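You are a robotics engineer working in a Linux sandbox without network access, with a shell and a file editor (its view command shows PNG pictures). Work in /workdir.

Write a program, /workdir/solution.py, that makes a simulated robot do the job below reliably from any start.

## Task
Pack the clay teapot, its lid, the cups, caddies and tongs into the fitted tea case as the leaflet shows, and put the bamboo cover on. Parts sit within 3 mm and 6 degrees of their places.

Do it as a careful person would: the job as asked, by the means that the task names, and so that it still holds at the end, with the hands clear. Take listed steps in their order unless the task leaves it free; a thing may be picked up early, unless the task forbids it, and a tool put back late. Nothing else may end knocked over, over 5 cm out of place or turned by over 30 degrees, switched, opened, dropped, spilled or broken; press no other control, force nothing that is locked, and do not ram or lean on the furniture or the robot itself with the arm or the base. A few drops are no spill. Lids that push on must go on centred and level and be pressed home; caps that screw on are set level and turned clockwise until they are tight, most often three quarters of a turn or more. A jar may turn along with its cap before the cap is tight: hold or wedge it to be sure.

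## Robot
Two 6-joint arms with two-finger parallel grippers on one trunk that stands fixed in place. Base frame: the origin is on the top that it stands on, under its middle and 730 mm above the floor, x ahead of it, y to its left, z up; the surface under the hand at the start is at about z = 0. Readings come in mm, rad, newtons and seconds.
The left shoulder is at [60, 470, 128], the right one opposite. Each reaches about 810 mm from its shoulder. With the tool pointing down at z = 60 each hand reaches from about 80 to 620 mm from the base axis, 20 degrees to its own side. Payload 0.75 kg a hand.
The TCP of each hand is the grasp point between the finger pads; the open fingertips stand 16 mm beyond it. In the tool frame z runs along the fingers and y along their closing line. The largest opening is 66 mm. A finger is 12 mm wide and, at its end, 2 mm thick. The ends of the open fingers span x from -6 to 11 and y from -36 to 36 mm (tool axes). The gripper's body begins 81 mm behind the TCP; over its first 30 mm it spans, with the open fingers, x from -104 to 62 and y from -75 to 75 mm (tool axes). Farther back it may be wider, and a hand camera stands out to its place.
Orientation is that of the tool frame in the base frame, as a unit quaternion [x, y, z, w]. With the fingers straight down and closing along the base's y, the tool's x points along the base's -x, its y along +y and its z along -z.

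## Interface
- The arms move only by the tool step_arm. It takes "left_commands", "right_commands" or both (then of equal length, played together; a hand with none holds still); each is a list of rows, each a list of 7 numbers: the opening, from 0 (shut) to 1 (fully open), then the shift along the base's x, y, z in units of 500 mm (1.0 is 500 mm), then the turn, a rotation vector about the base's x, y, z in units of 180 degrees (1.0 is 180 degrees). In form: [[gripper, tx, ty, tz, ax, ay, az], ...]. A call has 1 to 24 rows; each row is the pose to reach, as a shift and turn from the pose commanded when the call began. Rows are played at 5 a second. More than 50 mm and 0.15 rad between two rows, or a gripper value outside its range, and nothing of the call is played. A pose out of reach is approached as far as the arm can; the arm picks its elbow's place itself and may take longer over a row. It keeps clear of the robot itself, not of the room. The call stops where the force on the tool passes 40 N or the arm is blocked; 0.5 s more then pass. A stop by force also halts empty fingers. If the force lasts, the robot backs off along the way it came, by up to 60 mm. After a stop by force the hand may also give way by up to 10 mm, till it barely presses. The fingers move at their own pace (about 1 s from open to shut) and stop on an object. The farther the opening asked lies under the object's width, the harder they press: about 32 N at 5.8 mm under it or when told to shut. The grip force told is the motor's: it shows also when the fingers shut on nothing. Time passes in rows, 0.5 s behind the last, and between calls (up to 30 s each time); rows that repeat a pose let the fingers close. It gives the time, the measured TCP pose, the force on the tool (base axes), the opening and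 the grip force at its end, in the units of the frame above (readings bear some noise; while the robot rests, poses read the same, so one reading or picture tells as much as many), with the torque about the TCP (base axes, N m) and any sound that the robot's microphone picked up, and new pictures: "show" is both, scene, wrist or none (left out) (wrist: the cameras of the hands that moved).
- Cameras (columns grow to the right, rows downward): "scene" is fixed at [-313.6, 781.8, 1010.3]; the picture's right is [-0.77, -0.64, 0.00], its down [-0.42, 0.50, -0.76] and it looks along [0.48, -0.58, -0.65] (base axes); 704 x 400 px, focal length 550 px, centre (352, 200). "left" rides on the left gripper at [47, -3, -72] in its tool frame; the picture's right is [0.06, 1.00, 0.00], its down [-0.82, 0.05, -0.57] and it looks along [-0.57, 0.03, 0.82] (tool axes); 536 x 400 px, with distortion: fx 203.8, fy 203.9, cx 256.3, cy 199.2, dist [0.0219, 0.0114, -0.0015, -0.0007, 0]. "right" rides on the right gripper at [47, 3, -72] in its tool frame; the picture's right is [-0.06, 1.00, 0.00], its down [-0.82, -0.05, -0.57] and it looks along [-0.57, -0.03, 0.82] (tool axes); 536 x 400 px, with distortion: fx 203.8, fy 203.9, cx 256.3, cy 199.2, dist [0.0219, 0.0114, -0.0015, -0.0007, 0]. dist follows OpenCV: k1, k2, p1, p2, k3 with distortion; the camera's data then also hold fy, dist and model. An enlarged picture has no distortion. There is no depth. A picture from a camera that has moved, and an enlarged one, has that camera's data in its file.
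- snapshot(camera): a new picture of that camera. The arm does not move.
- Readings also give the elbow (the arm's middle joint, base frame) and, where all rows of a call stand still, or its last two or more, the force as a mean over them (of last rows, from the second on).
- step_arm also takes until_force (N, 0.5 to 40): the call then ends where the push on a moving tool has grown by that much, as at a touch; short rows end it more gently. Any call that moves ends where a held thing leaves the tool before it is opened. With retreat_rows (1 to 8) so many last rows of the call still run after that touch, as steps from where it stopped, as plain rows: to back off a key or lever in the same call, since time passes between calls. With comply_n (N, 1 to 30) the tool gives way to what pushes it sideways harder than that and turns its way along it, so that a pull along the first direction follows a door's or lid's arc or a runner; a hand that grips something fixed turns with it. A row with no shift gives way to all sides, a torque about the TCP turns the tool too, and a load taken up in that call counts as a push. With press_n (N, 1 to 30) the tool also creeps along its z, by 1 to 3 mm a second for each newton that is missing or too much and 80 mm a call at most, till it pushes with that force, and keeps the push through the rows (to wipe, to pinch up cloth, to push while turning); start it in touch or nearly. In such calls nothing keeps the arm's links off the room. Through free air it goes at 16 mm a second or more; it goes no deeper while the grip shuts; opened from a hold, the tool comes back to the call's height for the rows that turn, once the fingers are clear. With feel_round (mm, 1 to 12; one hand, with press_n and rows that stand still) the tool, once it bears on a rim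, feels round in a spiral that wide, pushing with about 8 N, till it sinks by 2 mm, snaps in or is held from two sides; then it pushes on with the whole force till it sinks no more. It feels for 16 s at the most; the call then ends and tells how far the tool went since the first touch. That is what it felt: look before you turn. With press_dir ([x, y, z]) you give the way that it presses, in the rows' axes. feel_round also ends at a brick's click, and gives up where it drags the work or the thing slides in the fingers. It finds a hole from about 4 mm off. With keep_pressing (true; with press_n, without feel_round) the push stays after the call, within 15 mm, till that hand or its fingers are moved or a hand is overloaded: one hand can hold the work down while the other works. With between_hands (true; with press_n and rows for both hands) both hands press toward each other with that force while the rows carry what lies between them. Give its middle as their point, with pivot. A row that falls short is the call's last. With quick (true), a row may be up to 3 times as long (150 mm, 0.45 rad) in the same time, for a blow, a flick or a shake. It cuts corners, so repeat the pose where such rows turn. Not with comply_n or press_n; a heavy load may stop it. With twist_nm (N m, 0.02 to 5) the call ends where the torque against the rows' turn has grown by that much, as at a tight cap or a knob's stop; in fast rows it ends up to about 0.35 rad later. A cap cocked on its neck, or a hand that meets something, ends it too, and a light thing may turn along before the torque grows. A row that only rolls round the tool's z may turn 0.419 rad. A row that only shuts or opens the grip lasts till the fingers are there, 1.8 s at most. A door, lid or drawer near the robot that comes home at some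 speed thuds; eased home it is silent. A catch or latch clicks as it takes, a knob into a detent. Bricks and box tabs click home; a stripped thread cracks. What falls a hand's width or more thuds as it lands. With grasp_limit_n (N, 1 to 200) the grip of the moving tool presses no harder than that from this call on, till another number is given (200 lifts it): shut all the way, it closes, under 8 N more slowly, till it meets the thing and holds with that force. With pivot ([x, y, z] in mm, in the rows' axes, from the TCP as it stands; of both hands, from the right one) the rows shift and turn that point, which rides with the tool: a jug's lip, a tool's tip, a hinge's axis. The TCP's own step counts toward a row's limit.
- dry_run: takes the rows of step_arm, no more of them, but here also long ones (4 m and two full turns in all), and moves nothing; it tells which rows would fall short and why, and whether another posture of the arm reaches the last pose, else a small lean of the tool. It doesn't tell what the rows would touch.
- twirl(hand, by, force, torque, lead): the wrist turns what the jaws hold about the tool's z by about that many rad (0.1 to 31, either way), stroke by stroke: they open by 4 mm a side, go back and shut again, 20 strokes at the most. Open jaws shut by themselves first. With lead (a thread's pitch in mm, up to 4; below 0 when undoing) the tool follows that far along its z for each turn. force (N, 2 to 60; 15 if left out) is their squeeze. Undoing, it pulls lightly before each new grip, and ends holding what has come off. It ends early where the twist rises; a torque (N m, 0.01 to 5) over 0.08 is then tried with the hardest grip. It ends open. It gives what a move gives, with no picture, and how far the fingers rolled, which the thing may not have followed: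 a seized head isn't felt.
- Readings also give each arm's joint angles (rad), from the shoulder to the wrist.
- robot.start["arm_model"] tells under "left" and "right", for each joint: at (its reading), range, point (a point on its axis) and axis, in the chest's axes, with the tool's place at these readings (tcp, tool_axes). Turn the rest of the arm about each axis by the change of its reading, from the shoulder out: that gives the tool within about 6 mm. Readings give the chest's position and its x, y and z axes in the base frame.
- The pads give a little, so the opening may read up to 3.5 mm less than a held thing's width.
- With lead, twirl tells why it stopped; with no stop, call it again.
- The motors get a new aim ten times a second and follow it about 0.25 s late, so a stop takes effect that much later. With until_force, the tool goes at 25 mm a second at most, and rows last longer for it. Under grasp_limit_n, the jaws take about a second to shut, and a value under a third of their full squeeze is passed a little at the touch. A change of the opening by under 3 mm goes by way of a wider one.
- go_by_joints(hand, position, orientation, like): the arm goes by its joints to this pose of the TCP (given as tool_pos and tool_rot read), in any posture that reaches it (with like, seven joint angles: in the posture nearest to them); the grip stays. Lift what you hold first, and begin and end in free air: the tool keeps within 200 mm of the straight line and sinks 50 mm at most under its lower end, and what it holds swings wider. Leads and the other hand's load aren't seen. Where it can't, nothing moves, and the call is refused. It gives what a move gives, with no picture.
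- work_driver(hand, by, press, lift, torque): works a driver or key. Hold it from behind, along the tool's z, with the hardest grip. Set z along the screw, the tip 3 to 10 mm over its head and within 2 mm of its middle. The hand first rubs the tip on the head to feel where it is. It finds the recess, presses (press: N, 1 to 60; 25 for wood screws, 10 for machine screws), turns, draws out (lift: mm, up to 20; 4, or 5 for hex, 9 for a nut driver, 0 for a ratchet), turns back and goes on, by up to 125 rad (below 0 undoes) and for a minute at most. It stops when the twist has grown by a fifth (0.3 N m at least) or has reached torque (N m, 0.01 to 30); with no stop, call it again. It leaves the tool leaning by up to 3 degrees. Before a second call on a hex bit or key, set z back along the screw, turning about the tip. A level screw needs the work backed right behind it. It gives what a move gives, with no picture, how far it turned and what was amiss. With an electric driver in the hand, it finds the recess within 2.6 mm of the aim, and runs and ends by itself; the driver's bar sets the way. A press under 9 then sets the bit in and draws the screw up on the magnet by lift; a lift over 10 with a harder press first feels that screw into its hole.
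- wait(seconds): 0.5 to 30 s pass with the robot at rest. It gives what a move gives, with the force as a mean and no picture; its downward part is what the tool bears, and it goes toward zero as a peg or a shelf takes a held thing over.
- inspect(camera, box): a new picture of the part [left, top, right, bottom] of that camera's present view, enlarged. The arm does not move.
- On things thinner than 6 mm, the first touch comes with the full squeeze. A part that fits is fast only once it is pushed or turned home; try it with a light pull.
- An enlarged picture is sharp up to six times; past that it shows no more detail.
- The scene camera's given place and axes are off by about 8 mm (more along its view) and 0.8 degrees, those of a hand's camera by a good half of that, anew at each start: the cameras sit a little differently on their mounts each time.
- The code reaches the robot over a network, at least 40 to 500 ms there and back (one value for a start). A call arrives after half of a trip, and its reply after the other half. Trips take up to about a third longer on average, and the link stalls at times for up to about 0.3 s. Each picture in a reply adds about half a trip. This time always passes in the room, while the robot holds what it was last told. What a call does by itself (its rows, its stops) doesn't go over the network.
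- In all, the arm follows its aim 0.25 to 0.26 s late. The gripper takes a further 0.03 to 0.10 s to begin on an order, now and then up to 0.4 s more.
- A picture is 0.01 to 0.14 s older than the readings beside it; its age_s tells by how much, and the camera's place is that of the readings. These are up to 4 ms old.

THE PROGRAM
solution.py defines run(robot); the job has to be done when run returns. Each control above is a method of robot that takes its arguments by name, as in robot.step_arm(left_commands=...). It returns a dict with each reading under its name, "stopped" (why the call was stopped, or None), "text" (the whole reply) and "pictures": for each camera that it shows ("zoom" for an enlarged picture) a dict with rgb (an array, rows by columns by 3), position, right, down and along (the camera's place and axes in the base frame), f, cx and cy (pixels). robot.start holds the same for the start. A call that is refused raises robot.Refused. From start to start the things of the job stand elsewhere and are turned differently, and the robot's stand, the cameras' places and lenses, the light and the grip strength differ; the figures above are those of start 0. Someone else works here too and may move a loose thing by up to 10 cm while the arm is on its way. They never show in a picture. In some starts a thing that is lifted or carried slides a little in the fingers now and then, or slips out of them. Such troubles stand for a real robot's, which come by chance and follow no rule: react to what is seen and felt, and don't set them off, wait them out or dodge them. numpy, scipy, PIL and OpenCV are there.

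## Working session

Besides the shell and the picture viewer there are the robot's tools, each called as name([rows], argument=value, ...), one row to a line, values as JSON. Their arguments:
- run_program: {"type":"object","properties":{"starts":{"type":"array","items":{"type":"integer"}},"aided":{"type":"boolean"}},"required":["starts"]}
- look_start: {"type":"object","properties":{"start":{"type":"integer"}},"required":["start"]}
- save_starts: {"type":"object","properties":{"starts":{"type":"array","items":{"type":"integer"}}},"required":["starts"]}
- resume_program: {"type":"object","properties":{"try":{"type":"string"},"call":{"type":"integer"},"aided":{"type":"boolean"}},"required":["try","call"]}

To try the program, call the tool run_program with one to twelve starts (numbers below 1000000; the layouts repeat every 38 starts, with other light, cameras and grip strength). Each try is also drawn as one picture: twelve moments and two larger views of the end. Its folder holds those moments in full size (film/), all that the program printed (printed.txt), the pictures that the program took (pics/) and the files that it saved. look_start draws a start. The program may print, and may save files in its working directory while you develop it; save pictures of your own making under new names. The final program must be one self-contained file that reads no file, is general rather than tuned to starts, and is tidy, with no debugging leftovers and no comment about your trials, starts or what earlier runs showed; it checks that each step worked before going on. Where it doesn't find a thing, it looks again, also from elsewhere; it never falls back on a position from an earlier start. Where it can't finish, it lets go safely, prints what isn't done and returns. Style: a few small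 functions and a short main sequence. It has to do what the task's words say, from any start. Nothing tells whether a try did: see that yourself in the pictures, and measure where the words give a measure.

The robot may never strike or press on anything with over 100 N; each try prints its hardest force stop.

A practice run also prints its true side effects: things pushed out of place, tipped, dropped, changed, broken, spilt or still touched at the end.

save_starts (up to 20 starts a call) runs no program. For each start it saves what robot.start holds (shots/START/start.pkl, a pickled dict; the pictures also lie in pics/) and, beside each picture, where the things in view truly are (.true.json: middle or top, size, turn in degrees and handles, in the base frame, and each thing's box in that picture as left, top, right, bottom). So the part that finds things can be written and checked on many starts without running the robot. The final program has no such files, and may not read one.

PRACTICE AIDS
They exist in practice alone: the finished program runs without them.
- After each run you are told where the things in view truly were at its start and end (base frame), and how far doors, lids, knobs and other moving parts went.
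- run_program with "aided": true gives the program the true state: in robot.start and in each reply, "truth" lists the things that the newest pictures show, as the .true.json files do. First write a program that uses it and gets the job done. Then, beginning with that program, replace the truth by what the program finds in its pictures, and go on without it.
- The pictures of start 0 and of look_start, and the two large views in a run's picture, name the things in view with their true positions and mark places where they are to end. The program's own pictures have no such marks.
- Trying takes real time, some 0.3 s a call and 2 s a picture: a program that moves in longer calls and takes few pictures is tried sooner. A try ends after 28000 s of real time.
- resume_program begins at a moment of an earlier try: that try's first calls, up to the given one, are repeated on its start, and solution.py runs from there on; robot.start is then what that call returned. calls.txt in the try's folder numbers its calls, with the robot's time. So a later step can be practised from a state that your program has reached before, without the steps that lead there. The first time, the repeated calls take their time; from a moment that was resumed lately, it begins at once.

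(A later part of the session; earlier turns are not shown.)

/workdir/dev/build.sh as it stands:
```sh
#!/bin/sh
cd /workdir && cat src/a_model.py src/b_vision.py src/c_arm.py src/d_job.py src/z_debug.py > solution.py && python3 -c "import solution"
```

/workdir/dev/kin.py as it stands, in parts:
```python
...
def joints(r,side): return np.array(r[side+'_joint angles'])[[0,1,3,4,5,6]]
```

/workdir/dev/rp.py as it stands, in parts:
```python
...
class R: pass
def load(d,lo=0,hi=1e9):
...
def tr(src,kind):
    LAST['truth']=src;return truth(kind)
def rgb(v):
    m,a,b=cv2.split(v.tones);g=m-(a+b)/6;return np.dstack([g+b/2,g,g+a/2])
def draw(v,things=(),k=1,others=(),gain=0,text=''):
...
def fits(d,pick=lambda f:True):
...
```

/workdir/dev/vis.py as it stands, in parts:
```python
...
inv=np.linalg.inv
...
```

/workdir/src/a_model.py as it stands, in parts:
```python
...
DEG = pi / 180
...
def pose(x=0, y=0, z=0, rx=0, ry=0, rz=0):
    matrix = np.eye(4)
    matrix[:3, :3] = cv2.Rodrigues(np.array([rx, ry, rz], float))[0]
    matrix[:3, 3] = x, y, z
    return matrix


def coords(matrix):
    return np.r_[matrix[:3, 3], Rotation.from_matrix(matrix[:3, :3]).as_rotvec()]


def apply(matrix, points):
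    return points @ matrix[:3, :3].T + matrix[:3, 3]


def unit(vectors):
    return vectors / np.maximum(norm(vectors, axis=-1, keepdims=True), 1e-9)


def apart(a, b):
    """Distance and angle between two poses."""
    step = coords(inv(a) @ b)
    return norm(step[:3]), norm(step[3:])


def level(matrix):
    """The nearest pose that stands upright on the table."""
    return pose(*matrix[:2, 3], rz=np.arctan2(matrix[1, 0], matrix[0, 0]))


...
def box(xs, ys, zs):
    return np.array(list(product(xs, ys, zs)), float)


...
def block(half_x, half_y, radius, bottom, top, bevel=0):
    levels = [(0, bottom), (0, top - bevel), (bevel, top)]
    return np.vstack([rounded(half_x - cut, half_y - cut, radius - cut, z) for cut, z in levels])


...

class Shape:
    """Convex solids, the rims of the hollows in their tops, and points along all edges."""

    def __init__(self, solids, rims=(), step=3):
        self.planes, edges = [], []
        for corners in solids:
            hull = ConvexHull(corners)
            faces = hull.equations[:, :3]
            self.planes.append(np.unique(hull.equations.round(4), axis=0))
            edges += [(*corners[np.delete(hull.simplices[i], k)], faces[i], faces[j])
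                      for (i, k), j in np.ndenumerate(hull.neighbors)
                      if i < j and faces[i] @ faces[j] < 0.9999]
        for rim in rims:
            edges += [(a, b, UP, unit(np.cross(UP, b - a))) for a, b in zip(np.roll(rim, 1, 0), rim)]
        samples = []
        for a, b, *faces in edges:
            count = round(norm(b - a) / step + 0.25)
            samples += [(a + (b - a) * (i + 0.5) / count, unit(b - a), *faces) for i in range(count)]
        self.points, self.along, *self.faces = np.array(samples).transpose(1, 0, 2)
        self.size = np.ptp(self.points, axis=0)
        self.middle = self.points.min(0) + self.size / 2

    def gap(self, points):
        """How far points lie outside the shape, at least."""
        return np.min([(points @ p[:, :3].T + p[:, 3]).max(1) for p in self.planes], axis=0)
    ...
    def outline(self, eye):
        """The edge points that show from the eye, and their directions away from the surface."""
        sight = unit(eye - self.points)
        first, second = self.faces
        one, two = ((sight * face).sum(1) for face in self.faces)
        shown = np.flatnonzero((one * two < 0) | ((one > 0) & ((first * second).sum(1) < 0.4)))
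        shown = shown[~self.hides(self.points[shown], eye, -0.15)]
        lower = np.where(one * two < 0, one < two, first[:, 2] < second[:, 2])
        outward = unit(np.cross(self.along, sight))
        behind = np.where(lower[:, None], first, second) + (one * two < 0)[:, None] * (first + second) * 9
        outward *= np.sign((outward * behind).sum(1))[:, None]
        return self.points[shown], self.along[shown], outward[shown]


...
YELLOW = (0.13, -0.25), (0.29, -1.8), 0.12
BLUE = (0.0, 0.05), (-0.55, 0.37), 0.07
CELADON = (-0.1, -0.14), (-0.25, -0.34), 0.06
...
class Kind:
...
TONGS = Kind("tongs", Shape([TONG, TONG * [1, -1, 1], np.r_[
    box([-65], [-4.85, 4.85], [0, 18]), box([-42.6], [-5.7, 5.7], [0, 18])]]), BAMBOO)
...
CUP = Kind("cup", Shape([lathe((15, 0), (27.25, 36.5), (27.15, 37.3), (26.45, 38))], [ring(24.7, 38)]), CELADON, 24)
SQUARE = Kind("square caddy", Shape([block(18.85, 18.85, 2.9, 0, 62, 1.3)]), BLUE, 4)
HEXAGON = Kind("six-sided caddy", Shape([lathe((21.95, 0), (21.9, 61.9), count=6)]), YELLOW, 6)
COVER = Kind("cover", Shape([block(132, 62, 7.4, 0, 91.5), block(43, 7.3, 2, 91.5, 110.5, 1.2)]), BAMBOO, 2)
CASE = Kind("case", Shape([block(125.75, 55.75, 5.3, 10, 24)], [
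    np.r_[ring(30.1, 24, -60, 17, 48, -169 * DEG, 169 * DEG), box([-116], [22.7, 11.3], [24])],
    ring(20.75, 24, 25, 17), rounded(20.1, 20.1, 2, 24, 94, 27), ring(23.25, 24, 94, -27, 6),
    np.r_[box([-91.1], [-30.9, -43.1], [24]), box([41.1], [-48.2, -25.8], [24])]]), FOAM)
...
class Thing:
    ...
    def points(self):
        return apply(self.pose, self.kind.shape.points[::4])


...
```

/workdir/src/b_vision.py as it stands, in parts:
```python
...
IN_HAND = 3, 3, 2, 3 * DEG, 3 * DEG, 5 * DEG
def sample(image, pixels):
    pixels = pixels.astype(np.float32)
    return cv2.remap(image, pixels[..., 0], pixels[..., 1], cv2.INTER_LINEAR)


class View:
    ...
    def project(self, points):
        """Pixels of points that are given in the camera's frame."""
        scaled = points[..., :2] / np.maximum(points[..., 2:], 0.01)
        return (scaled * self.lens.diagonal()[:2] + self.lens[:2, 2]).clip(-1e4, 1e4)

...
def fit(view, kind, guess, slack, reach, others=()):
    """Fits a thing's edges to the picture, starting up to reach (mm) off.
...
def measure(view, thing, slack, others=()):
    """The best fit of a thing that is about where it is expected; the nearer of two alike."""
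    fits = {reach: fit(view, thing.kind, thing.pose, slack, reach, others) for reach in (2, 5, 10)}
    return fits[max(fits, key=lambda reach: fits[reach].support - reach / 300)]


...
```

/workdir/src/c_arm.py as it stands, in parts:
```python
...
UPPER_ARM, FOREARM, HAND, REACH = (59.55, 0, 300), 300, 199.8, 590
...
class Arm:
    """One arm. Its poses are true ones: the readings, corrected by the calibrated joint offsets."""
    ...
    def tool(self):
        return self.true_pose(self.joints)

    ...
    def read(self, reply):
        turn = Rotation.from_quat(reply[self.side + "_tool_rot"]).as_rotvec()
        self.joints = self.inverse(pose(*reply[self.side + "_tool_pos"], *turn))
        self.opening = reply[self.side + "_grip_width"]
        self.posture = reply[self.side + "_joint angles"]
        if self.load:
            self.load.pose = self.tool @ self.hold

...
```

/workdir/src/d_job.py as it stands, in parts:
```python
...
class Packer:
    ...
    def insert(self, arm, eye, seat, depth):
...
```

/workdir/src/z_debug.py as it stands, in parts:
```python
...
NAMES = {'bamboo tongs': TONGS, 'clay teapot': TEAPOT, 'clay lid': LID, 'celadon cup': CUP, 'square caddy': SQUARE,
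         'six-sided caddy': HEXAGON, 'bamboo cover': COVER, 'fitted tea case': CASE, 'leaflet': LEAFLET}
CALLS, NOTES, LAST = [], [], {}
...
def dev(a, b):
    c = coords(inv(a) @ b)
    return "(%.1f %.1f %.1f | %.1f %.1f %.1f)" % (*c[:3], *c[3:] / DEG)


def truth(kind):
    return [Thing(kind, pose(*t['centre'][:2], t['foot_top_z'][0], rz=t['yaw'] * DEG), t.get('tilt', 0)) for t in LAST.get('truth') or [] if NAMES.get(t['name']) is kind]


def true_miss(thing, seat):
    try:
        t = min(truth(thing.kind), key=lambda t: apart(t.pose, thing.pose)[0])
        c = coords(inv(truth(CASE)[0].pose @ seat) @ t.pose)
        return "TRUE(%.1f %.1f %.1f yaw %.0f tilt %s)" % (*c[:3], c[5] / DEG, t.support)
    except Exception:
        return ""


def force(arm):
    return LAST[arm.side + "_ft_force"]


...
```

```bash
cd /workdir && export OMP_NUM_THREADS=1; cat > dev/t19.py <<'E'
from rp import *
D={**pickle.load(open('dev/s1.pkl','rb')),**pickle.load(open('dev/s2.pkl','rb'))}
r=R();r.start=pickle.load(open('shots/0/start.pkl','rb'));A={s:Arm(r,s) for s in('left','right')}
G=dict(base=range(15),lin=range(15,21),foot=range(21,26),tool=range(26,32),elbow=range(32,38),f=[38])
for d,(rows,M) in list(D.items())[int(sys.argv[1])::2]:
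  pts={s:[] for s in A}
  for f,v in fits(d,lambda f:'take' in f['by'] and f['support']>.6 and f['kind']!='tongs'):
      t=fit(v,f['K'],f['pose'],(15,15,15,.02,.02,.1),2,f['O']);T=min(tr(v.truth,f['K']),key=lambda u:norm(u.middle-t.middle))
      pts[v.arm.side].append((v.joints,apply(inv(v.camera),t.middle),T.middle))
  for side,a in A.items():
    Rw=[x for x in rows if x['side']==side and not x['load']];q0=np.array([-a.sign,.2,1.8,0,1,0]);P=pts[side][::3]
    def res(v):
        c=Rw[0]['true']@pose(v[12]*.4,v[13]*.4,0,0,0,v[14]*.006);m=M[side]@pose(*v[6:9]*6,*v[9:12]*.008);E=[]
        B=pose(*a.shoulder+v[21:24]*2,*v[24:26]*.005);Tt=pose(*v[26:29]*2,*v[29:32]*.008);El=pose(*v[32:35]*2,*v[35:38]*.008)
        def cam(q):
            q=q+v[:6]*.06+(q-q0)*v[15:21]*.01
            return B@pose(rz=q[0]) @ pose(ry=q[1]) @ pose(*UPPER_ARM, ry=q[2])@El@ pose(z=FOREARM, rz=q[3]) @ pose(ry=q[4])@Tt @ pose(z=HAND, rz=q[5])@m
        for x in Rw:
            l=x['local'].copy();l[:3,3]*=1+.005*v[38]
            E+=[*coords(inv(c)@cam(x['q'])@l)/norm(l[:3,3])*230/[.4,.4,.6,.003,.003,.002]]
        for q,l,t in P:E+=[*(apply(cam(q),l*(1+.005*v[38]))-t)/[.6,.6,1]]
        return np.array(E)
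    t=''
    for g in G:
        I=sorted({*range(15),*G[g]})
        def full(v):z=np.zeros(39);z[I]=v;return z
        s=least_squares(lambda v:np.r_[res(full(v)),v],np.zeros(len(I)),loss='soft_l1',f_scale=3,max_nfev=12);t+=' %s %.0f'%(g,s.cost)
        if g=='lin':b=s.x[15:]
    print(d[14:],side[0],len(Rw),len(P),t,b.round(1))
E
(python3 dev/t19.py 0 >/tmp/a.txt & python3 dev/t19.py 1 > /tmp/b.txt; wait); cat /tmp/a.txt /tmp/b.txt
```

```text
0 l 12 5  base 74 lin 50 foot 47 tool 64 elbow 56 f 74 [-0.4 -0.4  0.8  1.   1.1  0. ]
0 r 16 8  base 66 lin 58 foot 50 tool 58 elbow 57 f 65 [-0.2 -0.7 -0.   0.3  0.3  0. ]
5 l 18 8  base 70 lin 60 foot 53 tool 66 elbow 62 f 68 [0.4 0.5 0.3 0.1 0.4 0.1]
5 r 14 4  base 85 lin 79 foot 38 tool 82 elbow 77 f 85 [-0.1 -0.8 -0.2  0.3 -0.2  0. ]
8 l 10 0  base 63 lin 34 foot 28 tool 56 elbow 55 f 52 [ 1.4  0.8 -0.5 -1.1 -0.3 -0.1]
8 r 12 0  base 36 lin 27 foot 27 tool 33 elbow 33 f 36 [-0.4 -0.2  0.3  0.9  0.5  0.1]
15 l 13 2  base 22 lin 17 foot 18 tool 19 elbow 19 f 22 [ 0.3  0.1 -0.2  0.2 -0.1 -0. ]
15 r 15 7  base 70 lin 64 foot 39 tool 60 elbow 63 f 70 [-0.1  0.1  0.4  0.6  0.5  0.1]
4 l 13 1  base 18 lin 13 foot 14 tool 18 elbow 18 f 13 [ 0.4  0.7  0.4 -0.1  0.2  0. ]
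4 r 14 8  base 332 lin 229 foot 79 tool 306 elbow 238 f 331 [-1.7  0.1  1.3  0.9  1.2  0. ]
7 l 17 3  base 124 lin 88 foot 89 tool 115 elbow 104 f 119 [ 1.   0.3  0.2 -0.2  0.3  0. ]
7 r 15 8  base 134 lin 131 foot 75 tool 133 elbow 128 f 132 [0.3 0.  0.1 0.4 0.2 0. ]
10 l 14 3  base 58 lin 40 foot 31 tool 54 elbow 51 f 55 [ 0.7  0.5 -0.1 -0.   0.  -0. ]
10 r 14 5  base 74 lin 66 foot 67 tool 72 elbow 70 f 65 [0.2 0.4 0.3 0.2 0.5 0. ]
20 l 14 4  base 66 lin 50 foot 39 tool 60 elbow 60 f 64 [ 0.5  0.7  0.1 -0.8 -0.1 -0.1]
20 r 17 9  base 101 lin 81 foot 67 tool 100 elbow 97 f 100 [-0.8 -0.4  0.1  0.2  0.1 -0. ]
```

```bash
cd /workdir && export OMP_NUM_THREADS=1; sed -i "s/^G=.*/G=dict(foot=range(21,26),lin=range(15,26),all=range(15,39))/; s/if g=='lin':b/if g=='foot':b/; s/v\[21:24\]\*2,\*v\[24:26\]\*.005/v[21:24]*5,*v[24:26]*.01/" dev/t19.py; (python3 dev/t19.py 0 >/tmp/a.txt & python3 dev/t19.py 1 > /tmp/b.txt; wait); cat /tmp/a.txt /tmp/b.txt
```

```text
0 l 12 5  foot 45 lin 39 all 37 [ 0.2 -0.6  0.5  0.7 -0.3]
0 r 16 8  foot 47 lin 44 all 42 [ 0.8 -0.   0.3 -0.1  0.5]
5 l 18 8  foot 52 lin 47 all 44 [-0.6 -0.   0.2  0.1 -0.2]
5 r 14 4  foot 31 lin 30 all 28 [ 1.9 -0.6  0.2  0.1  0. ]
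8 l 10 0  foot 18 lin 15 all 13 [-3.1  0.6  0.4  0.5  0.5]
8 r 12 0  foot 24 lin 20 all 19 [ 1.2 -0.2  0.8  0.3  0.1]
15 l 13 2  foot 17 lin 16 all 14 [-0.4  0.1  0.3 -0.2  0.1]
15 r 15 7  foot 37 lin 34 all 32 [ 0.7 -0.5  0.4  0.5  0.6]
4 l 13 1  foot 13 lin 11 all 9 [-0.9  0.1  0.4 -0.  -0. ]
4 r 14 8  foot 40 lin 40 all 34 [ 2.3 -0.2  0.2 -0.2  0.4]
7 l 17 3  foot 55 lin 45 all 40 [-0.9  0.2  0.1 -0.2  0.7]
7 r 15 8  foot 71 lin 69 all 67 [ 0.9 -0.7  0.3 -0.3 -0.3]
10 l 14 3  foot 29 lin 27 all 26 [-0.4  0.8  0.2 -0.7 -0.2]
10 r 14 5  foot 66 lin 62 all 56 [-0.1 -0.1  0.5 -0.9  0.2]
20 l 14 4  foot 37 lin 35 all 34 [-0.9  0.2 -0.1  0.3  0.6]
20 r 17 9  foot 65 lin 60 all 58 [ 0.8  0.2 -0.1  0.1 -0.3]
```

```bash
cd /workdir && export OMP_NUM_THREADS=1; cat > dev/t20.py <<'E'
from rp import *
import collections
Z=collections.defaultdict(list)
for d in sys.argv[1:]:
    F=pickle.load(open(d+'/fits.pkl','rb'))
    for f,g in zip(F,F[1:]):
        st='take' if 'take' in f['by'] else 'check' if 'check' in f['by'] else 'held'
        Z[f['kind'],st,'sup'].append(f['support'])
        if 'take' in f['by'] and 'take' not in g['by'] and f['pose'][2,3]<8:Z[f['kind'],'z',''].append(f['pose'][2,3])
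for k in sorted(Z):print(k,len(Z[k]),np.percentile(Z[k],[0,5,25,50,75,100]))
E
python3 dev/t20.py runs/010_*; python3 - <<'E'
import pickle,numpy as np
st,C=pickle.load(open('/workdir/runs/010_start7/log.pkl','rb'))
print(sorted(set(c[2]['chest axes'][0][1] for c in C if 'chest axes' in c[2])))
E
```

```text
('case', 'check', 'sup') 70 [0.39 0.59 0.7  0.81 0.85 0.91]
('case', 'held', 'sup') 240 [0.35 0.51 0.68 0.8  0.86 0.98]
('cover', 'check', 'sup') 12 [0.57 0.58 0.59 0.67 0.69 0.78]
('cover', 'held', 'sup') 72 [0.68 0.7  0.74 0.75 0.76 0.8 ]
('cover', 'take', 'sup') 54 [0.47 0.54 0.63 0.69 0.71 0.77]
('cover', 'z', '') 7 [-3.9  -2.94 -0.52 -0.26  2.01  4.38]
('cup', 'check', 'sup') 30 [0.37 0.49 0.61 0.65 0.71 0.92]
('cup', 'held', 'sup') 90 [0.43 0.48 0.59 0.67 0.75 0.85]
('cup', 'take', 'sup') 117 [0.01 0.65 0.75 0.82 0.89 0.97]
('cup', 'z', '') 27 [-1.25 -0.78 -0.45  0.47  1.04  1.88]
('lid', 'check', 'sup') 7 [0.62 0.62 0.63 0.65 0.68 0.79]
('lid', 'held', 'sup') 21 [0.67 0.71 0.72 0.75 0.79 0.82]
('lid', 'take', 'sup') 21 [0.66 0.76 0.84 0.87 0.88 0.94]
('lid', 'z', '') 7 [0.56 0.67 0.94 1.45 2.   2.93]
('six-sided caddy', 'check', 'sup') 6 [0.71 0.71 0.73 0.74 0.77 1.  ]
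('six-sided caddy', 'held', 'sup') 18 [0.57 0.59 0.86 0.94 0.97 0.99]
('six-sided caddy', 'take', 'sup') 21 [0.84 0.85 0.86 0.96 0.99 1.  ]
('six-sided caddy', 'z', '') 6 [-1.92 -1.62 -0.69 -0.55 -0.07  0.83]
('square caddy', 'check', 'sup') 6 [0.42 0.42 0.44 0.53 0.66 0.87]
('square caddy', 'held', 'sup') 27 [0.35 0.36 0.42 0.48 0.53 0.62]
('square caddy', 'take', 'sup') 21 [0.27 0.39 0.42 0.44 0.52 0.84]
('square caddy', 'z', '') 7 [-1.94 -1.78 -1.19 -0.85 -0.5   0.72]
('teapot', 'check', 'sup') 7 [0.64 0.64 0.66 0.68 0.72 0.72]
('teapot', 'held', 'sup') 21 [0.63 0.63 0.67 0.71 0.74 0.78]
('teapot', 'take', 'sup') 28 [0.06 0.07 0.56 0.67 0.72 0.81]
('teapot', 'z', '') 7 [-1.25 -1.03 -0.36  0.23  0.46  0.79]
('tongs', 'check', 'sup') 14 [0.75 0.75 0.77 0.91 0.91 0.92]
('tongs', 'held', 'sup') 45 [0.66 0.68 0.78 0.84 0.89 0.93]
('tongs', 'take', 'sup') 45 [0.11 0.77 0.85 0.9  0.92 0.95]
('tongs', 'z', '') 8 [0.17 0.2  0.46 0.98 2.3  2.61]
[0.0]
```

```bash
cd /workdir && cat > dev/n.sh <<'E'
#!/bin/sh
awk -v a=$2 -v b=$3 '$1>=a && $1<=b' /workdir/runs/$1/notes.txt | cut -c1-${4:-150}
E
chmod +x dev/n.sh; python3 - <<'E'
s=open('/workdir/src/z_debug.py').read()
a=s.index('def true_miss');b=s.index('def force')
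s=s[:a]+'''def true_miss(thing, seat):
    try:
        t = min(truth(thing.kind), key=lambda t: apart(t.pose, thing.pose)[0])
        c = apply(inv(truth(CASE)[0].pose @ seat), t.centre) - thing.kind.shape.middle
        return "TRUE(%.1f %.1f %.1f tilt %s)" % (*c, t.support)
    except Exception:
        return ""


'''+s[b:]
s=s.replace('''    return [Thing(kind, pose(*t['centre'][:2], t['foot_top_z'][0], rz=t['yaw'] * DEG), t.get('tilt', 0)) for t in LAST.get('truth') or [] if NAMES.get(t['name']) is kind]''','''    out = []
    for t in LAST.get('truth') or []:
        if NAMES.get(t['name']) is kind:
            out.append(Thing(kind, pose(*t['centre'][:2], t['foot_top_z'][0], rz=t['yaw'] * DEG), t.get('tilt', 0)))
            out[-1].centre = np.array(t['centre'], float)
    return out''')
open('/workdir/src/z_debug.py','w').write(s)
E
dev/build.sh; grep "TROUBLE" runs/010_start{0,15,20}/notes.txt | cut -c1-90 | head -12; dev/n.sh 010_start15 268 296 | grep -v "see case"
```

```text
runs/010_start0/notes.txt:88 TROUBLE the teapot is not where it should be ['run', 'pack', 
runs/010_start0/notes.txt:211 TROUBLE the fingers are blocked ['run', 'run', 'pack', 'take
runs/010_start0/notes.txt:216 TROUBLE no free way ['circle', 'look_from', 'travel', 'route
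runs/010_start0/notes.txt:242 TROUBLE it does not sit right ['run', 'run', 'pack', 'check'
runs/010_start0/notes.txt:297 TROUBLE it does not sit right ['run', 'run', 'pack', 'check'
runs/010_start0/notes.txt:406 TROUBLE it does not sit right ['run', 'run', 'pack', 'check'
runs/010_start0/notes.txt:437 TROUBLE it does not sit right ['run', 'run', 'pack', 'check'
runs/010_start15/notes.txt:283 TROUBLE it does not go in ['run', 'run', 'pack', 'insert']
runs/010_start15/notes.txt:339 TROUBLE the fingers do not hold it ['take', 'glide', 'follo
runs/010_start20/notes.txt:65 TROUBLE the tongs is not where it should be ['run', 'pack', 
runs/010_start20/notes.txt:256 TROUBLE it does not sit right ['run', 'run', 'pack', 'check
runs/010_start20/notes.txt:368 TROUBLE it does not sit right ['run', 'run', 'pack', 'check
268   glide lower 78.88 (-0.5 -0.2 -2.1 | -0.1 -0.1 0.2) [-1.6, 1.1, 9.0]
269   glide lower 76.08 (-2.0 0.6 -3.7 | -0.2 -0.6 0.2) [2.4, -2.0, 18.5]
270   glide lower 73.28 (-3.1 0.9 -6.2 | -0.3 -0.8 0.2) [-4.1, 5.7, 18.2]
271   glide insert 105.08 (1.0 1.5 -0.8 | -0.0 -0.0 -0.3) [0.0, 0.9, -9.5]
272  see square caddy 0.53 (-0.5 1.8 -0.6 | 1.7 0.7 0.7) miss (1.8 0.4 34.6 | 0.9 0.4 0.9) TRUE(2.0 0.0 25.0 yaw -89 tilt 1)
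273   glide line_up 102.69 (-0.8 0.2 -0.3 | -0.2 -0.5 -0.3) [9.0, -15.6, 0.4]
274  see square caddy 0.53 (0.1 0.0 0.1 | 0.1 -0.1 0.1) miss (0.4 -1.3 32.5 | -0.5 -0.2 0.3) TRUE(0.0 -1.0 23.0 yaw -89 tilt 0)
275   glide line_up 92.60 (1.4 -1.5 4.4 | 0.2 0.5 -0.2) [3.2, -2.6, 5.0]
276  see square caddy 0.42 (-0.2 0.3 0.8 | 0.3 0.1 -0.4) miss (-1.6 1.0 18.1 | 0.8 0.3 -0.3) TRUE(-1.0 1.0 7.0 yaw -89 tilt 1)
277   glide line_up 87.94 (-0.5 -0.9 -0.8 | -0.1 -0.2 0.2) [8.6, -16.0, -1.3]
278   glide lower 83.94 (0.5 0.0 3.0 | -0.1 0.2 -0.5) [1.2, -3.0, 4.3]
279   glide lower 81.14 (0.4 0.7 0.9 | 0.1 0.0 -0.2) [7.2, -13.5, -2.7]
280   glide lower 78.34 (-0.7 0.7 -1.5 | -0.0 -0.3 0.2) [2.9, -5.3, 16.4]
281   glide lower 75.54 (-1.9 0.9 -4.0 | -0.4 -0.4 0.1) [1.5, -0.7, 16.0]
282   glide lower 72.74 (-2.9 1.2 -6.5 | -0.3 -0.6 0.2) [1.8, -1.7, 21.7]
283   glide insert 104.82 (-0.0 0.5 0.9 | 0.2 -0.0 -0.2) [-1.3, 0.5, -8.9]
283 TROUBLE it does not go in ['run', 'run', 'pack', 'insert']
285   glide lower 67.66 (-1.7 1.4 -1.4 | -0.4 -0.3 0.0) [1.0, -8.3, 14.9]
286   glide lower 64.99 (-2.8 0.4 -4.1 | 0.0 -0.5 -0.0) [-0.4, -4.6, 16.3]
287   glide lower 62.32 (-3.1 -0.6 -6.2 | 0.4 -0.9 -0.1) [1.8, -5.7, 20.9]
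289   glide release 131.93 (0.6 0.4 0.4 | 0.2 0.3 -0.4) [-0.3, 2.7, -8.2]
292   glide back_off 183.83 (2.8 -0.1 -0.8 | 0.3 0.4 -0.2) [-0.7, 1.8, -8.8]
```

```bash
cd /workdir && export OMP_NUM_THREADS=1; dev/n.sh 010_start15 243 252 | grep -v "see case"; python3 - <<'E'
import sys;sys.path.insert(0,'dev')
from rp import *
ims=[];H=np.zeros((440,540,3))
for s in (15,0,5,10):
    L=list(fits('runs/010_start%d'%s,lambda f:f['kind']=='square caddy'))
    for f,v in ([L[2],L[3],L[5]] if s==15 else [L[2],L[4]][:1+(s<10)]):
        ims.append(cv2.convertScaleAbs(draw(v,[f['T']],2)[:440,280:820],alpha=1.5))
    for f,v in L[:6]:
        _,px,_=v.outline(SQUARE.shape,f['pose']);m=np.zeros(v.clear.shape,np.uint8);cv2.fillConvexPoly(m,cv2.convexHull(px.astype(np.int32)),1)
        for k,mm in((0,cv2.erode(m,np.ones((5,5)))>0),(1,cv2.dilate(m,np.ones((41,41)))>cv2.dilate(m,np.ones((7,7))))):
            c=(v.chroma-v.arm.tint)[mm&(v.clear>.9)];np.add.at(H[...,k],((220-c[:,1]*300).astype(int).clip(0,439),(320+c[:,0]*300).astype(int).clip(0,539)),1)
H=(np.log1p(H)*50).clip(0,255).astype(np.uint8);H[...,2]=H[...,0];H[220::60]=90;H[220::-60]=90;H[:,20::60]=90;H[220]=200;H[:,320]=200;ims.append(H)
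cv2.imwrite('dev/a.png',np.vstack([np.hstack(ims[i:i+3]) for i in range(0,9,3)]))
E
```

```text
243   glide take 68.86 (-0.4 -0.7 0.9 | -0.3 -0.0 0.0) [0.8, -4.7, 5.1]
244  see square caddy 0.40 (0.2 -0.3 -0.1 | -0.1 -0.1 0.5)
245   glide take 58.96 (-0.2 0.4 1.7 | 0.0 -0.1 -0.0) [0.4, -4.2, 5.4]
246   shut 37.10
247   glide take 94.47 (-0.3 0.5 -1.6 | 0.2 -0.1 0.0) [-0.8, 1.4, -9.3]
249  see square caddy 0.51 (1.1 1.1 -0.9 | -0.5 0.6 1.1) miss (0.6 2.0 50.1 | -0.4 0.6 1.2) TRUE(1.0 4.0 34.0 yaw -89 tilt 1)
250   glide line_up 98.93 (0.1 0.6 0.8 | 0.1 -0.0 -0.2) [1.8, -1.6, 5.3]
251  see square caddy 0.37 (-0.1 0.1 0.2 | 0.2 0.2 0.3) miss (0.5 0.0 31.4 | 0.2 0.3 0.4) TRUE(0.0 0.0 16.0 yaw -90 tilt 0)
252   glide line_up 88.70 (-0.5 -0.1 0.5 | 0.2 0.1 -0.1) [2.0, -3.1, 5.6]
```

View /workdir/dev/a.png

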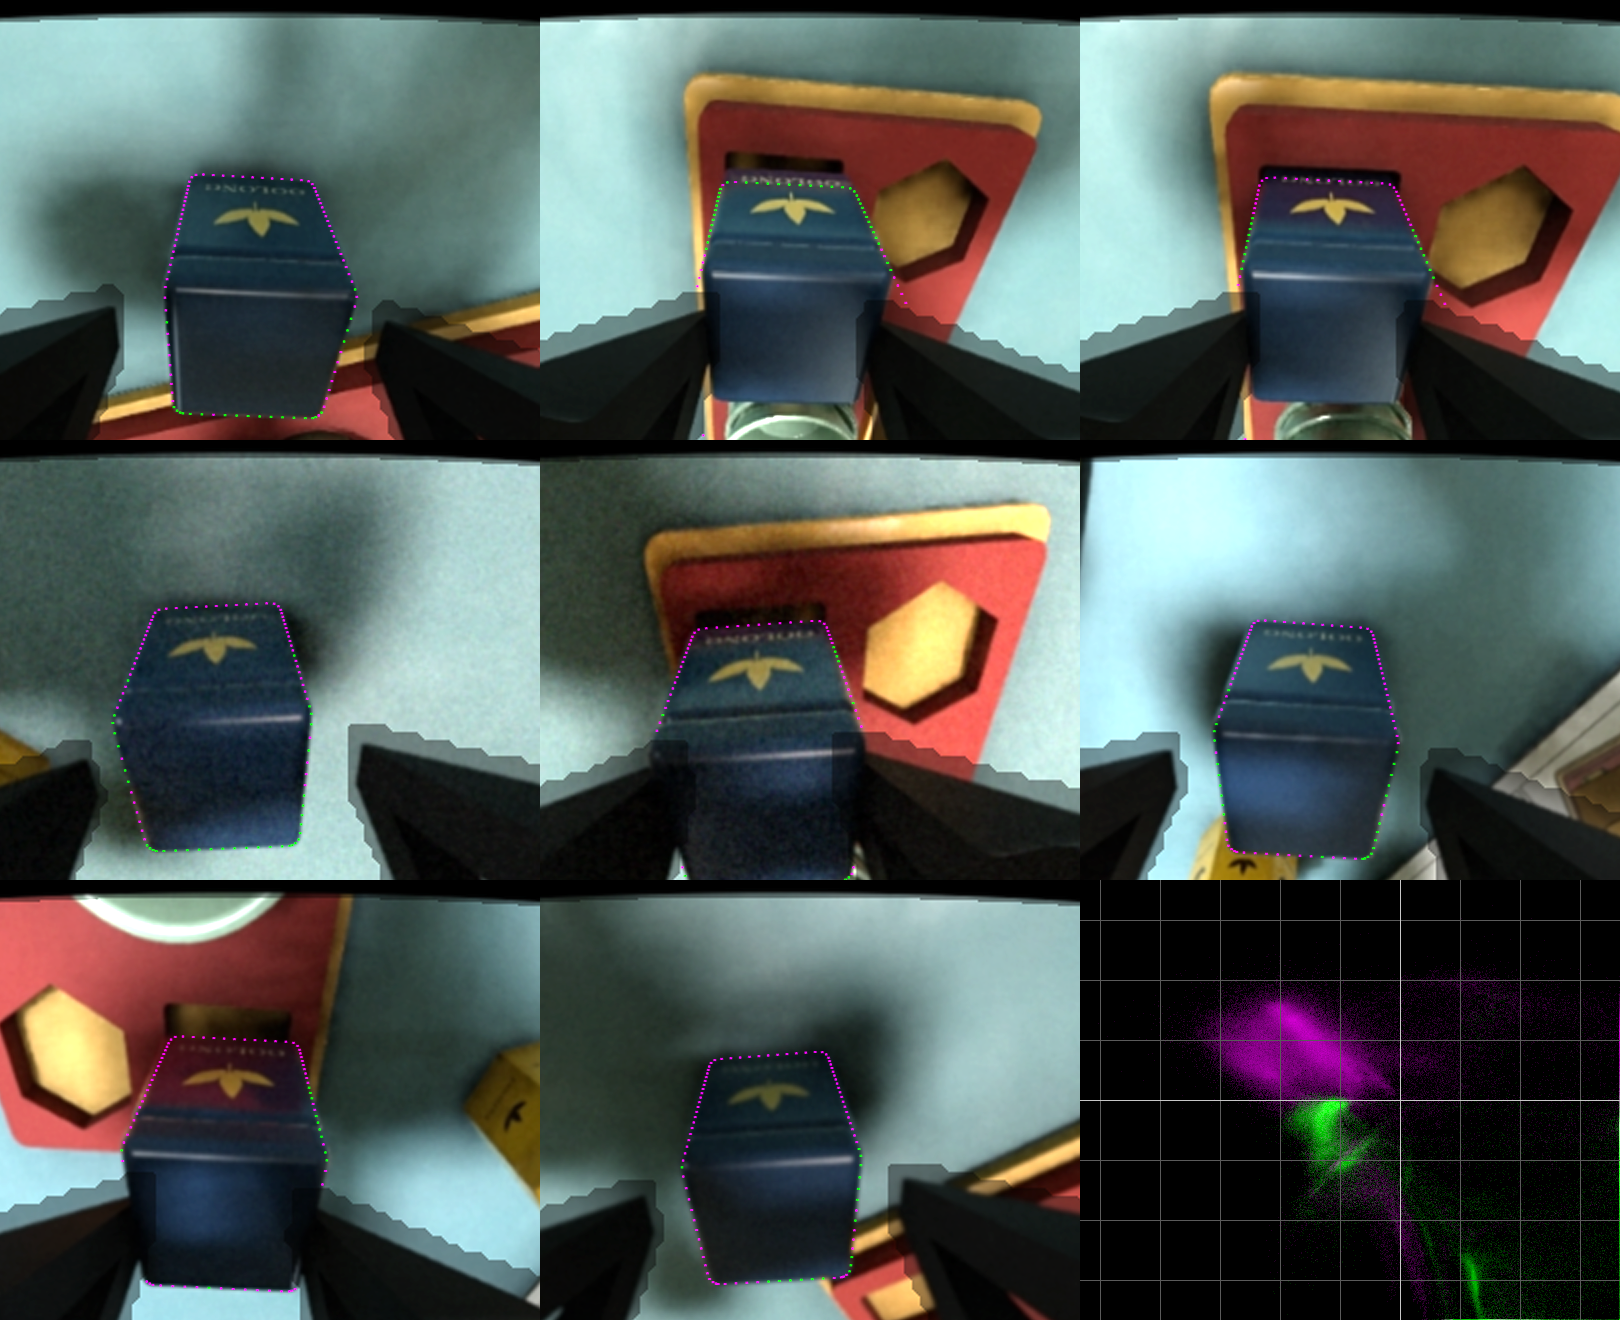

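```bash
cd /workdir && export OMP_NUM_THREADS=1; python3 - <<'E'
import sys;sys.path.insert(0,'dev')
from rp import *
for d in sorted(glob.glob('runs/010_*')):
    F=pickle.load(open(d+'/fits.pkl','rb'))
    for f in F:
        a=apart(f['guess'],f['pose'])
        if 'line_up' in f['by'] and f['kind'] not in('case','cover') and(a[0]>3.2 or a[1]>3.5*DEG):print(d[14:],f['i'],f['kind'],'%.2f'%f['support'],dev(f['guess'],f['pose']))
st,C=pickle.load(open('runs/010_start7/log.pkl','rb'))
for i in(314,315,336,382):print(i,[l for l in C[i-1][2]['text'].split('\n') if not l.startswith(('left','chest','truth','right_joint','right_el','right_ft_t','right joints','right_tool_rot'))])
ims=[]
for d,idx in(('runs/009_start9',5),('runs/010_start0',4),('runs/010_start7',4),('runs/010_start20',4)):
    f,v=list(fits(d,lambda f:f['kind']=='square caddy' and f['support']>.1))[idx]
    T=max((f['pose']@pose(rz=k*pi/2) for k in range(4)),key=lambda T:(inv(T)@v.camera)[0,3])
    z,y=np.mgrid[66:-4:-.125,-24:24:.125];P=np.dstack([y*0+18.5,y,z])
    im=cv2.convertScaleAbs(sample(rgb(v),v.project(apply(inv(v.camera)@T,P))),alpha=2.2);im[8::40,::2]=120;im[::2,32::40]=120;im[:,192]=200;im[528]=200;ims.append(im)
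cv2.imwrite('dev/a.png',np.hstack(ims))
E
```

```text
314 ['time: 466.6', 'right_tool_pos: [93.8, -208.6, 90.9]', 'right_ft_force: [-1.1, 1.6, -8.8]', 'right_grip_width: 53.7', 'right_gripper_force: 13.9']
315 ['time: 468.6', 'right_tool_pos: [166.2, -144.5, 132.5]', 'right_ft_force: [3.4, 8.9, 1.6]', 'right_grip_width: 22.5', 'right_gripper_force: 0.1', 'stopped in row 7 (right hand): the held thing left the tool; the commanded pose is now the measured one']
336 ['time: 505.9', 'right_tool_pos: [264.0, -62.9, 124.9]', 'right_ft_force: [6.1, 12.0, 2.2]', 'right_grip_width: 24.8', 'right_gripper_force: 0.1', 'stopped in row 11 (right hand): the held thing left the tool; the commanded pose is now the measured one']
382 ['time: 574.9', 'right_tool_pos: [299.3, -359.7, 87.8]', 'right_ft_force: [0.3, -0.7, 1.8]', 'right_grip_width: 24.1', 'right_gripper_force: 0.1', 'stopped in row 4 (right hand): the held thing left the tool; the commanded pose is now the measured one']
```

View /workdir/dev/a.png

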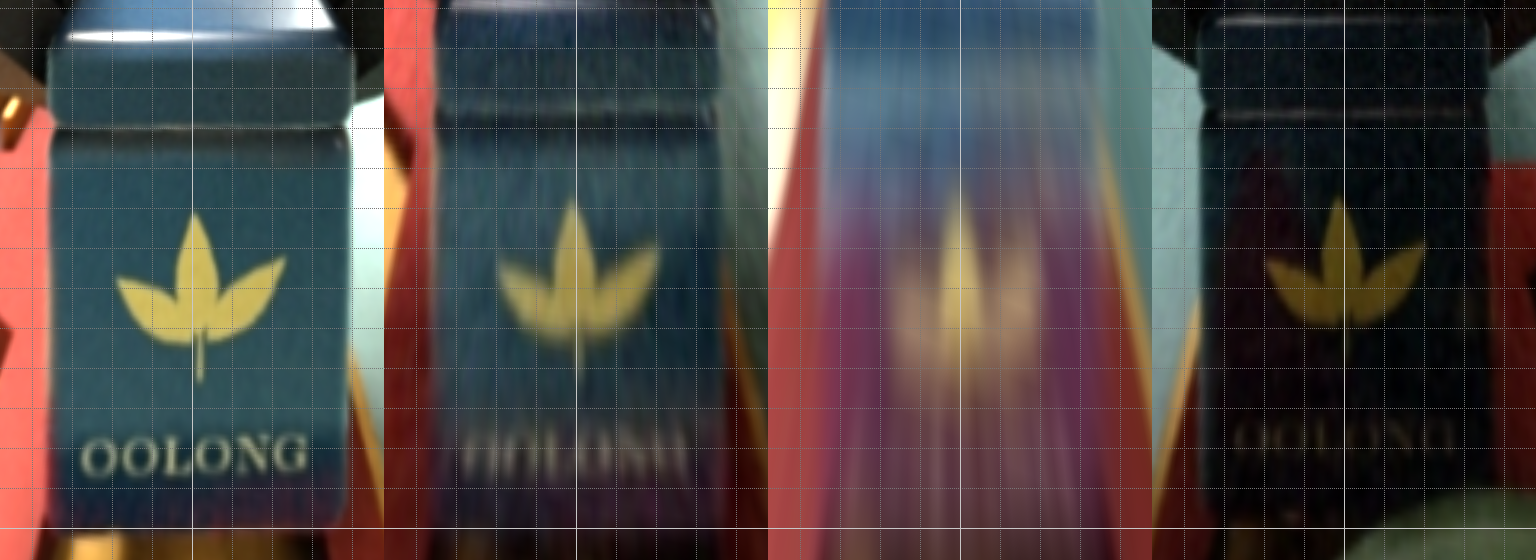

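```bash
cd /workdir && export OMP_NUM_THREADS=1; cat > dev/t21.py <<'E'
from rp import *
for d in sys.argv[1:]:
    r=R();r.start,C=pickle.load(open(d+'/log.pkl','rb'));F=pickle.load(open(d+'/fits.pkl','rb'))
    cov=[f for f in F if f['kind']=='cover']
    if not cov:continue
    cal=[l for l in open(d+'/notes.txt') if 'misses' in l][-1];A={}
    for f in F:
        s=C[f['i']-1][1]['camera'];A[s]=Arm(r,s);A[s].offsets=f['offsets']
    cs={s:[level(f['pose']) for f in F if f['kind']=='case' and C[f['i']-1][1]['camera']==s and 'check' in f['by']] for s in A}
    n=0
    for f,g in zip(cov,cov[1:]):
        if 'take' in f['by'] and 'line_up' in g['by']:
            s=C[f['i']-1][1]['camera'];a=A[s];a.read(C[f['i']+1][2]);hold=inv(a.tool)@f['pose'];k=0;n+=1
        if 'line_up' in g['by']:
            k+=1
            if k==3 and n<3:
                a.read(C[g['i']-2][2]);case=pose(*np.mean([coords(c) for c in cs[s]],0));T=C[g['i']-1][2]['truth'];t=tr(T,COVER)[0];tc=tr(T,CASE)[0]
                pr=apply(inv(case)@a.tool@hold,COVER.shape.middle);tt=apply(inv(tc.pose),t.centre);ob=apply(inv(g['case'])@g['pose'],COVER.shape.middle)
                Rz=(pose(rz=-a.joints[0])@case)[:3,:3]
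                print(d[14:],s[0],'true-kin (rad,tan,z)',Rz@(tt-pr),'true-obs',Rz@(tt-ob),'obs-kin tilt',Rz@coords(inv(g['case'])@g['pose']@inv(inv(case)@a.tool@hold))[3:]/DEG,round(norm((a.tool[:3,3]-a.shoulder)[:2])))
E
python3 dev/t21.py runs/010_*
```

```text
0 l true-kin (rad,tan,z) [-0.56 -1.08  0.18] true-obs [-3.12 -0.7   2.84] obs-kin tilt [-0.02  0.13  0.06] 514
0 l true-kin (rad,tan,z) [-0.35 -0.81  0.29] true-obs [-2.94 -1.37  4.07] obs-kin tilt [ 0.23 -0.52  0.1 ] 512
10 l true-kin (rad,tan,z) [0.68 1.63 0.57] true-obs [ 0.16 -2.11  0.42] obs-kin tilt [-0.25  0.45  0.41] 537
15 l true-kin (rad,tan,z) [ 0.25  1.83 -4.34] true-obs [-0.56 -1.5   0.69] obs-kin tilt [-0.07  0.02 -0.04] 582
20 l true-kin (rad,tan,z) [-0.52  0.76 -6.17] true-obs [-3.18 -1.05 -2.44] obs-kin tilt [ 0.37  0.27 -0.23] 553
20 r true-kin (rad,tan,z) [ 0.05 -0.54  1.81] true-obs [-6.69 -3.05  5.41] obs-kin tilt [ 0.37 -0.79 -0.08] 512
5 l true-kin (rad,tan,z) [ 0.26 -0.38  0.01] true-obs [-3.91 -0.6   4.14] obs-kin tilt [0.21 0.25 0.11] 446
5 l true-kin (rad,tan,z) [-7.3   3.05  5.54] true-obs [-3.48 -1.38  4.55] obs-kin tilt [0.82 0.45 0.27] 452
7 l true-kin (rad,tan,z) [ 0.46 -0.63  0.38] true-obs [-0.62 -2.29  0.9 ] obs-kin tilt [-0.3   0.74 -0.29] 539
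```

```bash
cd /workdir && export OMP_NUM_THREADS=1; cat > dev/ed.py <<'E'
A,B,C,D,Z=['/workdir/src/'+n for n in('a_model.py','b_vision.py','c_arm.py','d_job.py','z_debug.py')]
def sub(f,a,b):
    s=open(f).read();assert s.count(a)==1,(f,a,s.count(a));open(f,'w').write(s.replace(a,b))
def between(f,a,b,new):
    s=open(f).read();i=s.index(a);j=s.index(b,i+1) if b else len(s);open(f,'w').write(s[:i]+new+s[j:])
E
python3 - <<'E'
import sys;sys.path.insert(0,'/workdir/dev')
from ed import *
between(A,'class Shape:','        samples = []','''class Shape:
    """Convex solids, the loops round hollows and prints in their faces, and points along all edges."""

    def __init__(self, solids, loops=(), step=3):
        self.planes, edges = [], []
        for corners in solids:
            hull = ConvexHull(corners)
            faces = hull.equations[:, :3]
            self.planes.append(np.unique(hull.equations.round(4), axis=0))
            edges += [(*corners[np.delete(hull.simplices[i], k)], faces[i], faces[j])
                      for (i, k), j in np.ndenumerate(hull.neighbors)
                      if (faces[i, 2], i) > (faces[j, 2], j) and faces[i] @ faces[j] < 0.9999]
        for loop in loops:
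            before = np.roll(loop, 1, 0)
            face = unit(np.cross(before, loop).sum(0))
            edges += [(a, b, face, unit(np.cross(face, b - a))) for a, b in zip(before, loop)]
''')
between(A,'        lower = np.where(one','        return self.points[shown]','''        outward = unit(np.sign(one) * (one * second.T - two * first.T)).T
''')
sub(A,'unit(np.sign(one) * (one * second.T - two * first.T)).T','unit((np.sign(one) * (one * second.T - two * first.T)).T)')
sub(A,'BLUE = (0.0, 0.05), (-0.55, 0.37), 0.07','BLUE = (-0.2, 0.2), (-0.55, 0.2), 0.14')
sub(A,'SQUARE = Kind("square caddy", Shape([block(18.85, 18.85, 2.9, 0, 62, 1.3)]), BLUE, 4)','''LEAF = np.c_[[18.8] * 12, [0, -2.1, -2.3, -5.8, -9.8, -6.6, -2, 2, 7, 11.1, 6.5, 2.7],
             [40.5, 35, 28.7, 31.2, 32.4, 26, 24.3, 24.3, 26.3, 35, 33.5, 30.2]]
SQUARE = Kind("square caddy", Shape([block(18.85, 18.85, 2.9, 0, 62, 1.3)],
                                    [apply(pose(rz=k * pi / 2), LEAF) for k in range(4)]), BLUE, 4)''')
E
dev/build.sh; python3 - <<'E'
import sys;sys.path.insert(0,'dev')
from rp import *
ims=[]
for s,i in((7,83),(5,83),(0,83)):
    f,v=list(fits('runs/010_start%d'%s,lambda f:f['kind']=='tongs' and f['i']==i))[0]
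    t=fit(v,TONGS,f['case']@f['seat'],(3,3,.01,.0001,.0001,.1),3,f['O']);ims.append(draw(v,[t],4)[100:900,880:1280])
f,v=list(fits('runs/010_start0',lambda f:f['kind']=='square caddy'))[4];ims.append(draw(v,[measure(v,f['G'],IN_HAND,f['O'])],4)[:800,800:1280])
cv2.imwrite('dev/a.png',np.hstack(ims))
f,v=list(fits('runs/010_start0',lambda f:f['kind']=='cover'))[2]
print(np.percentile(sample(v.chroma-v.arm.tint,v.project(apply(inv(v.camera)@f['pose'],box(range(-40,41,4),[-4,0,4],[110])))[None])[0],[10,50,90],axis=0))
E
```

```text
[[ 0.44 -0.96]
 [ 0.47 -0.78]
 [ 0.62 -0.69]]
```

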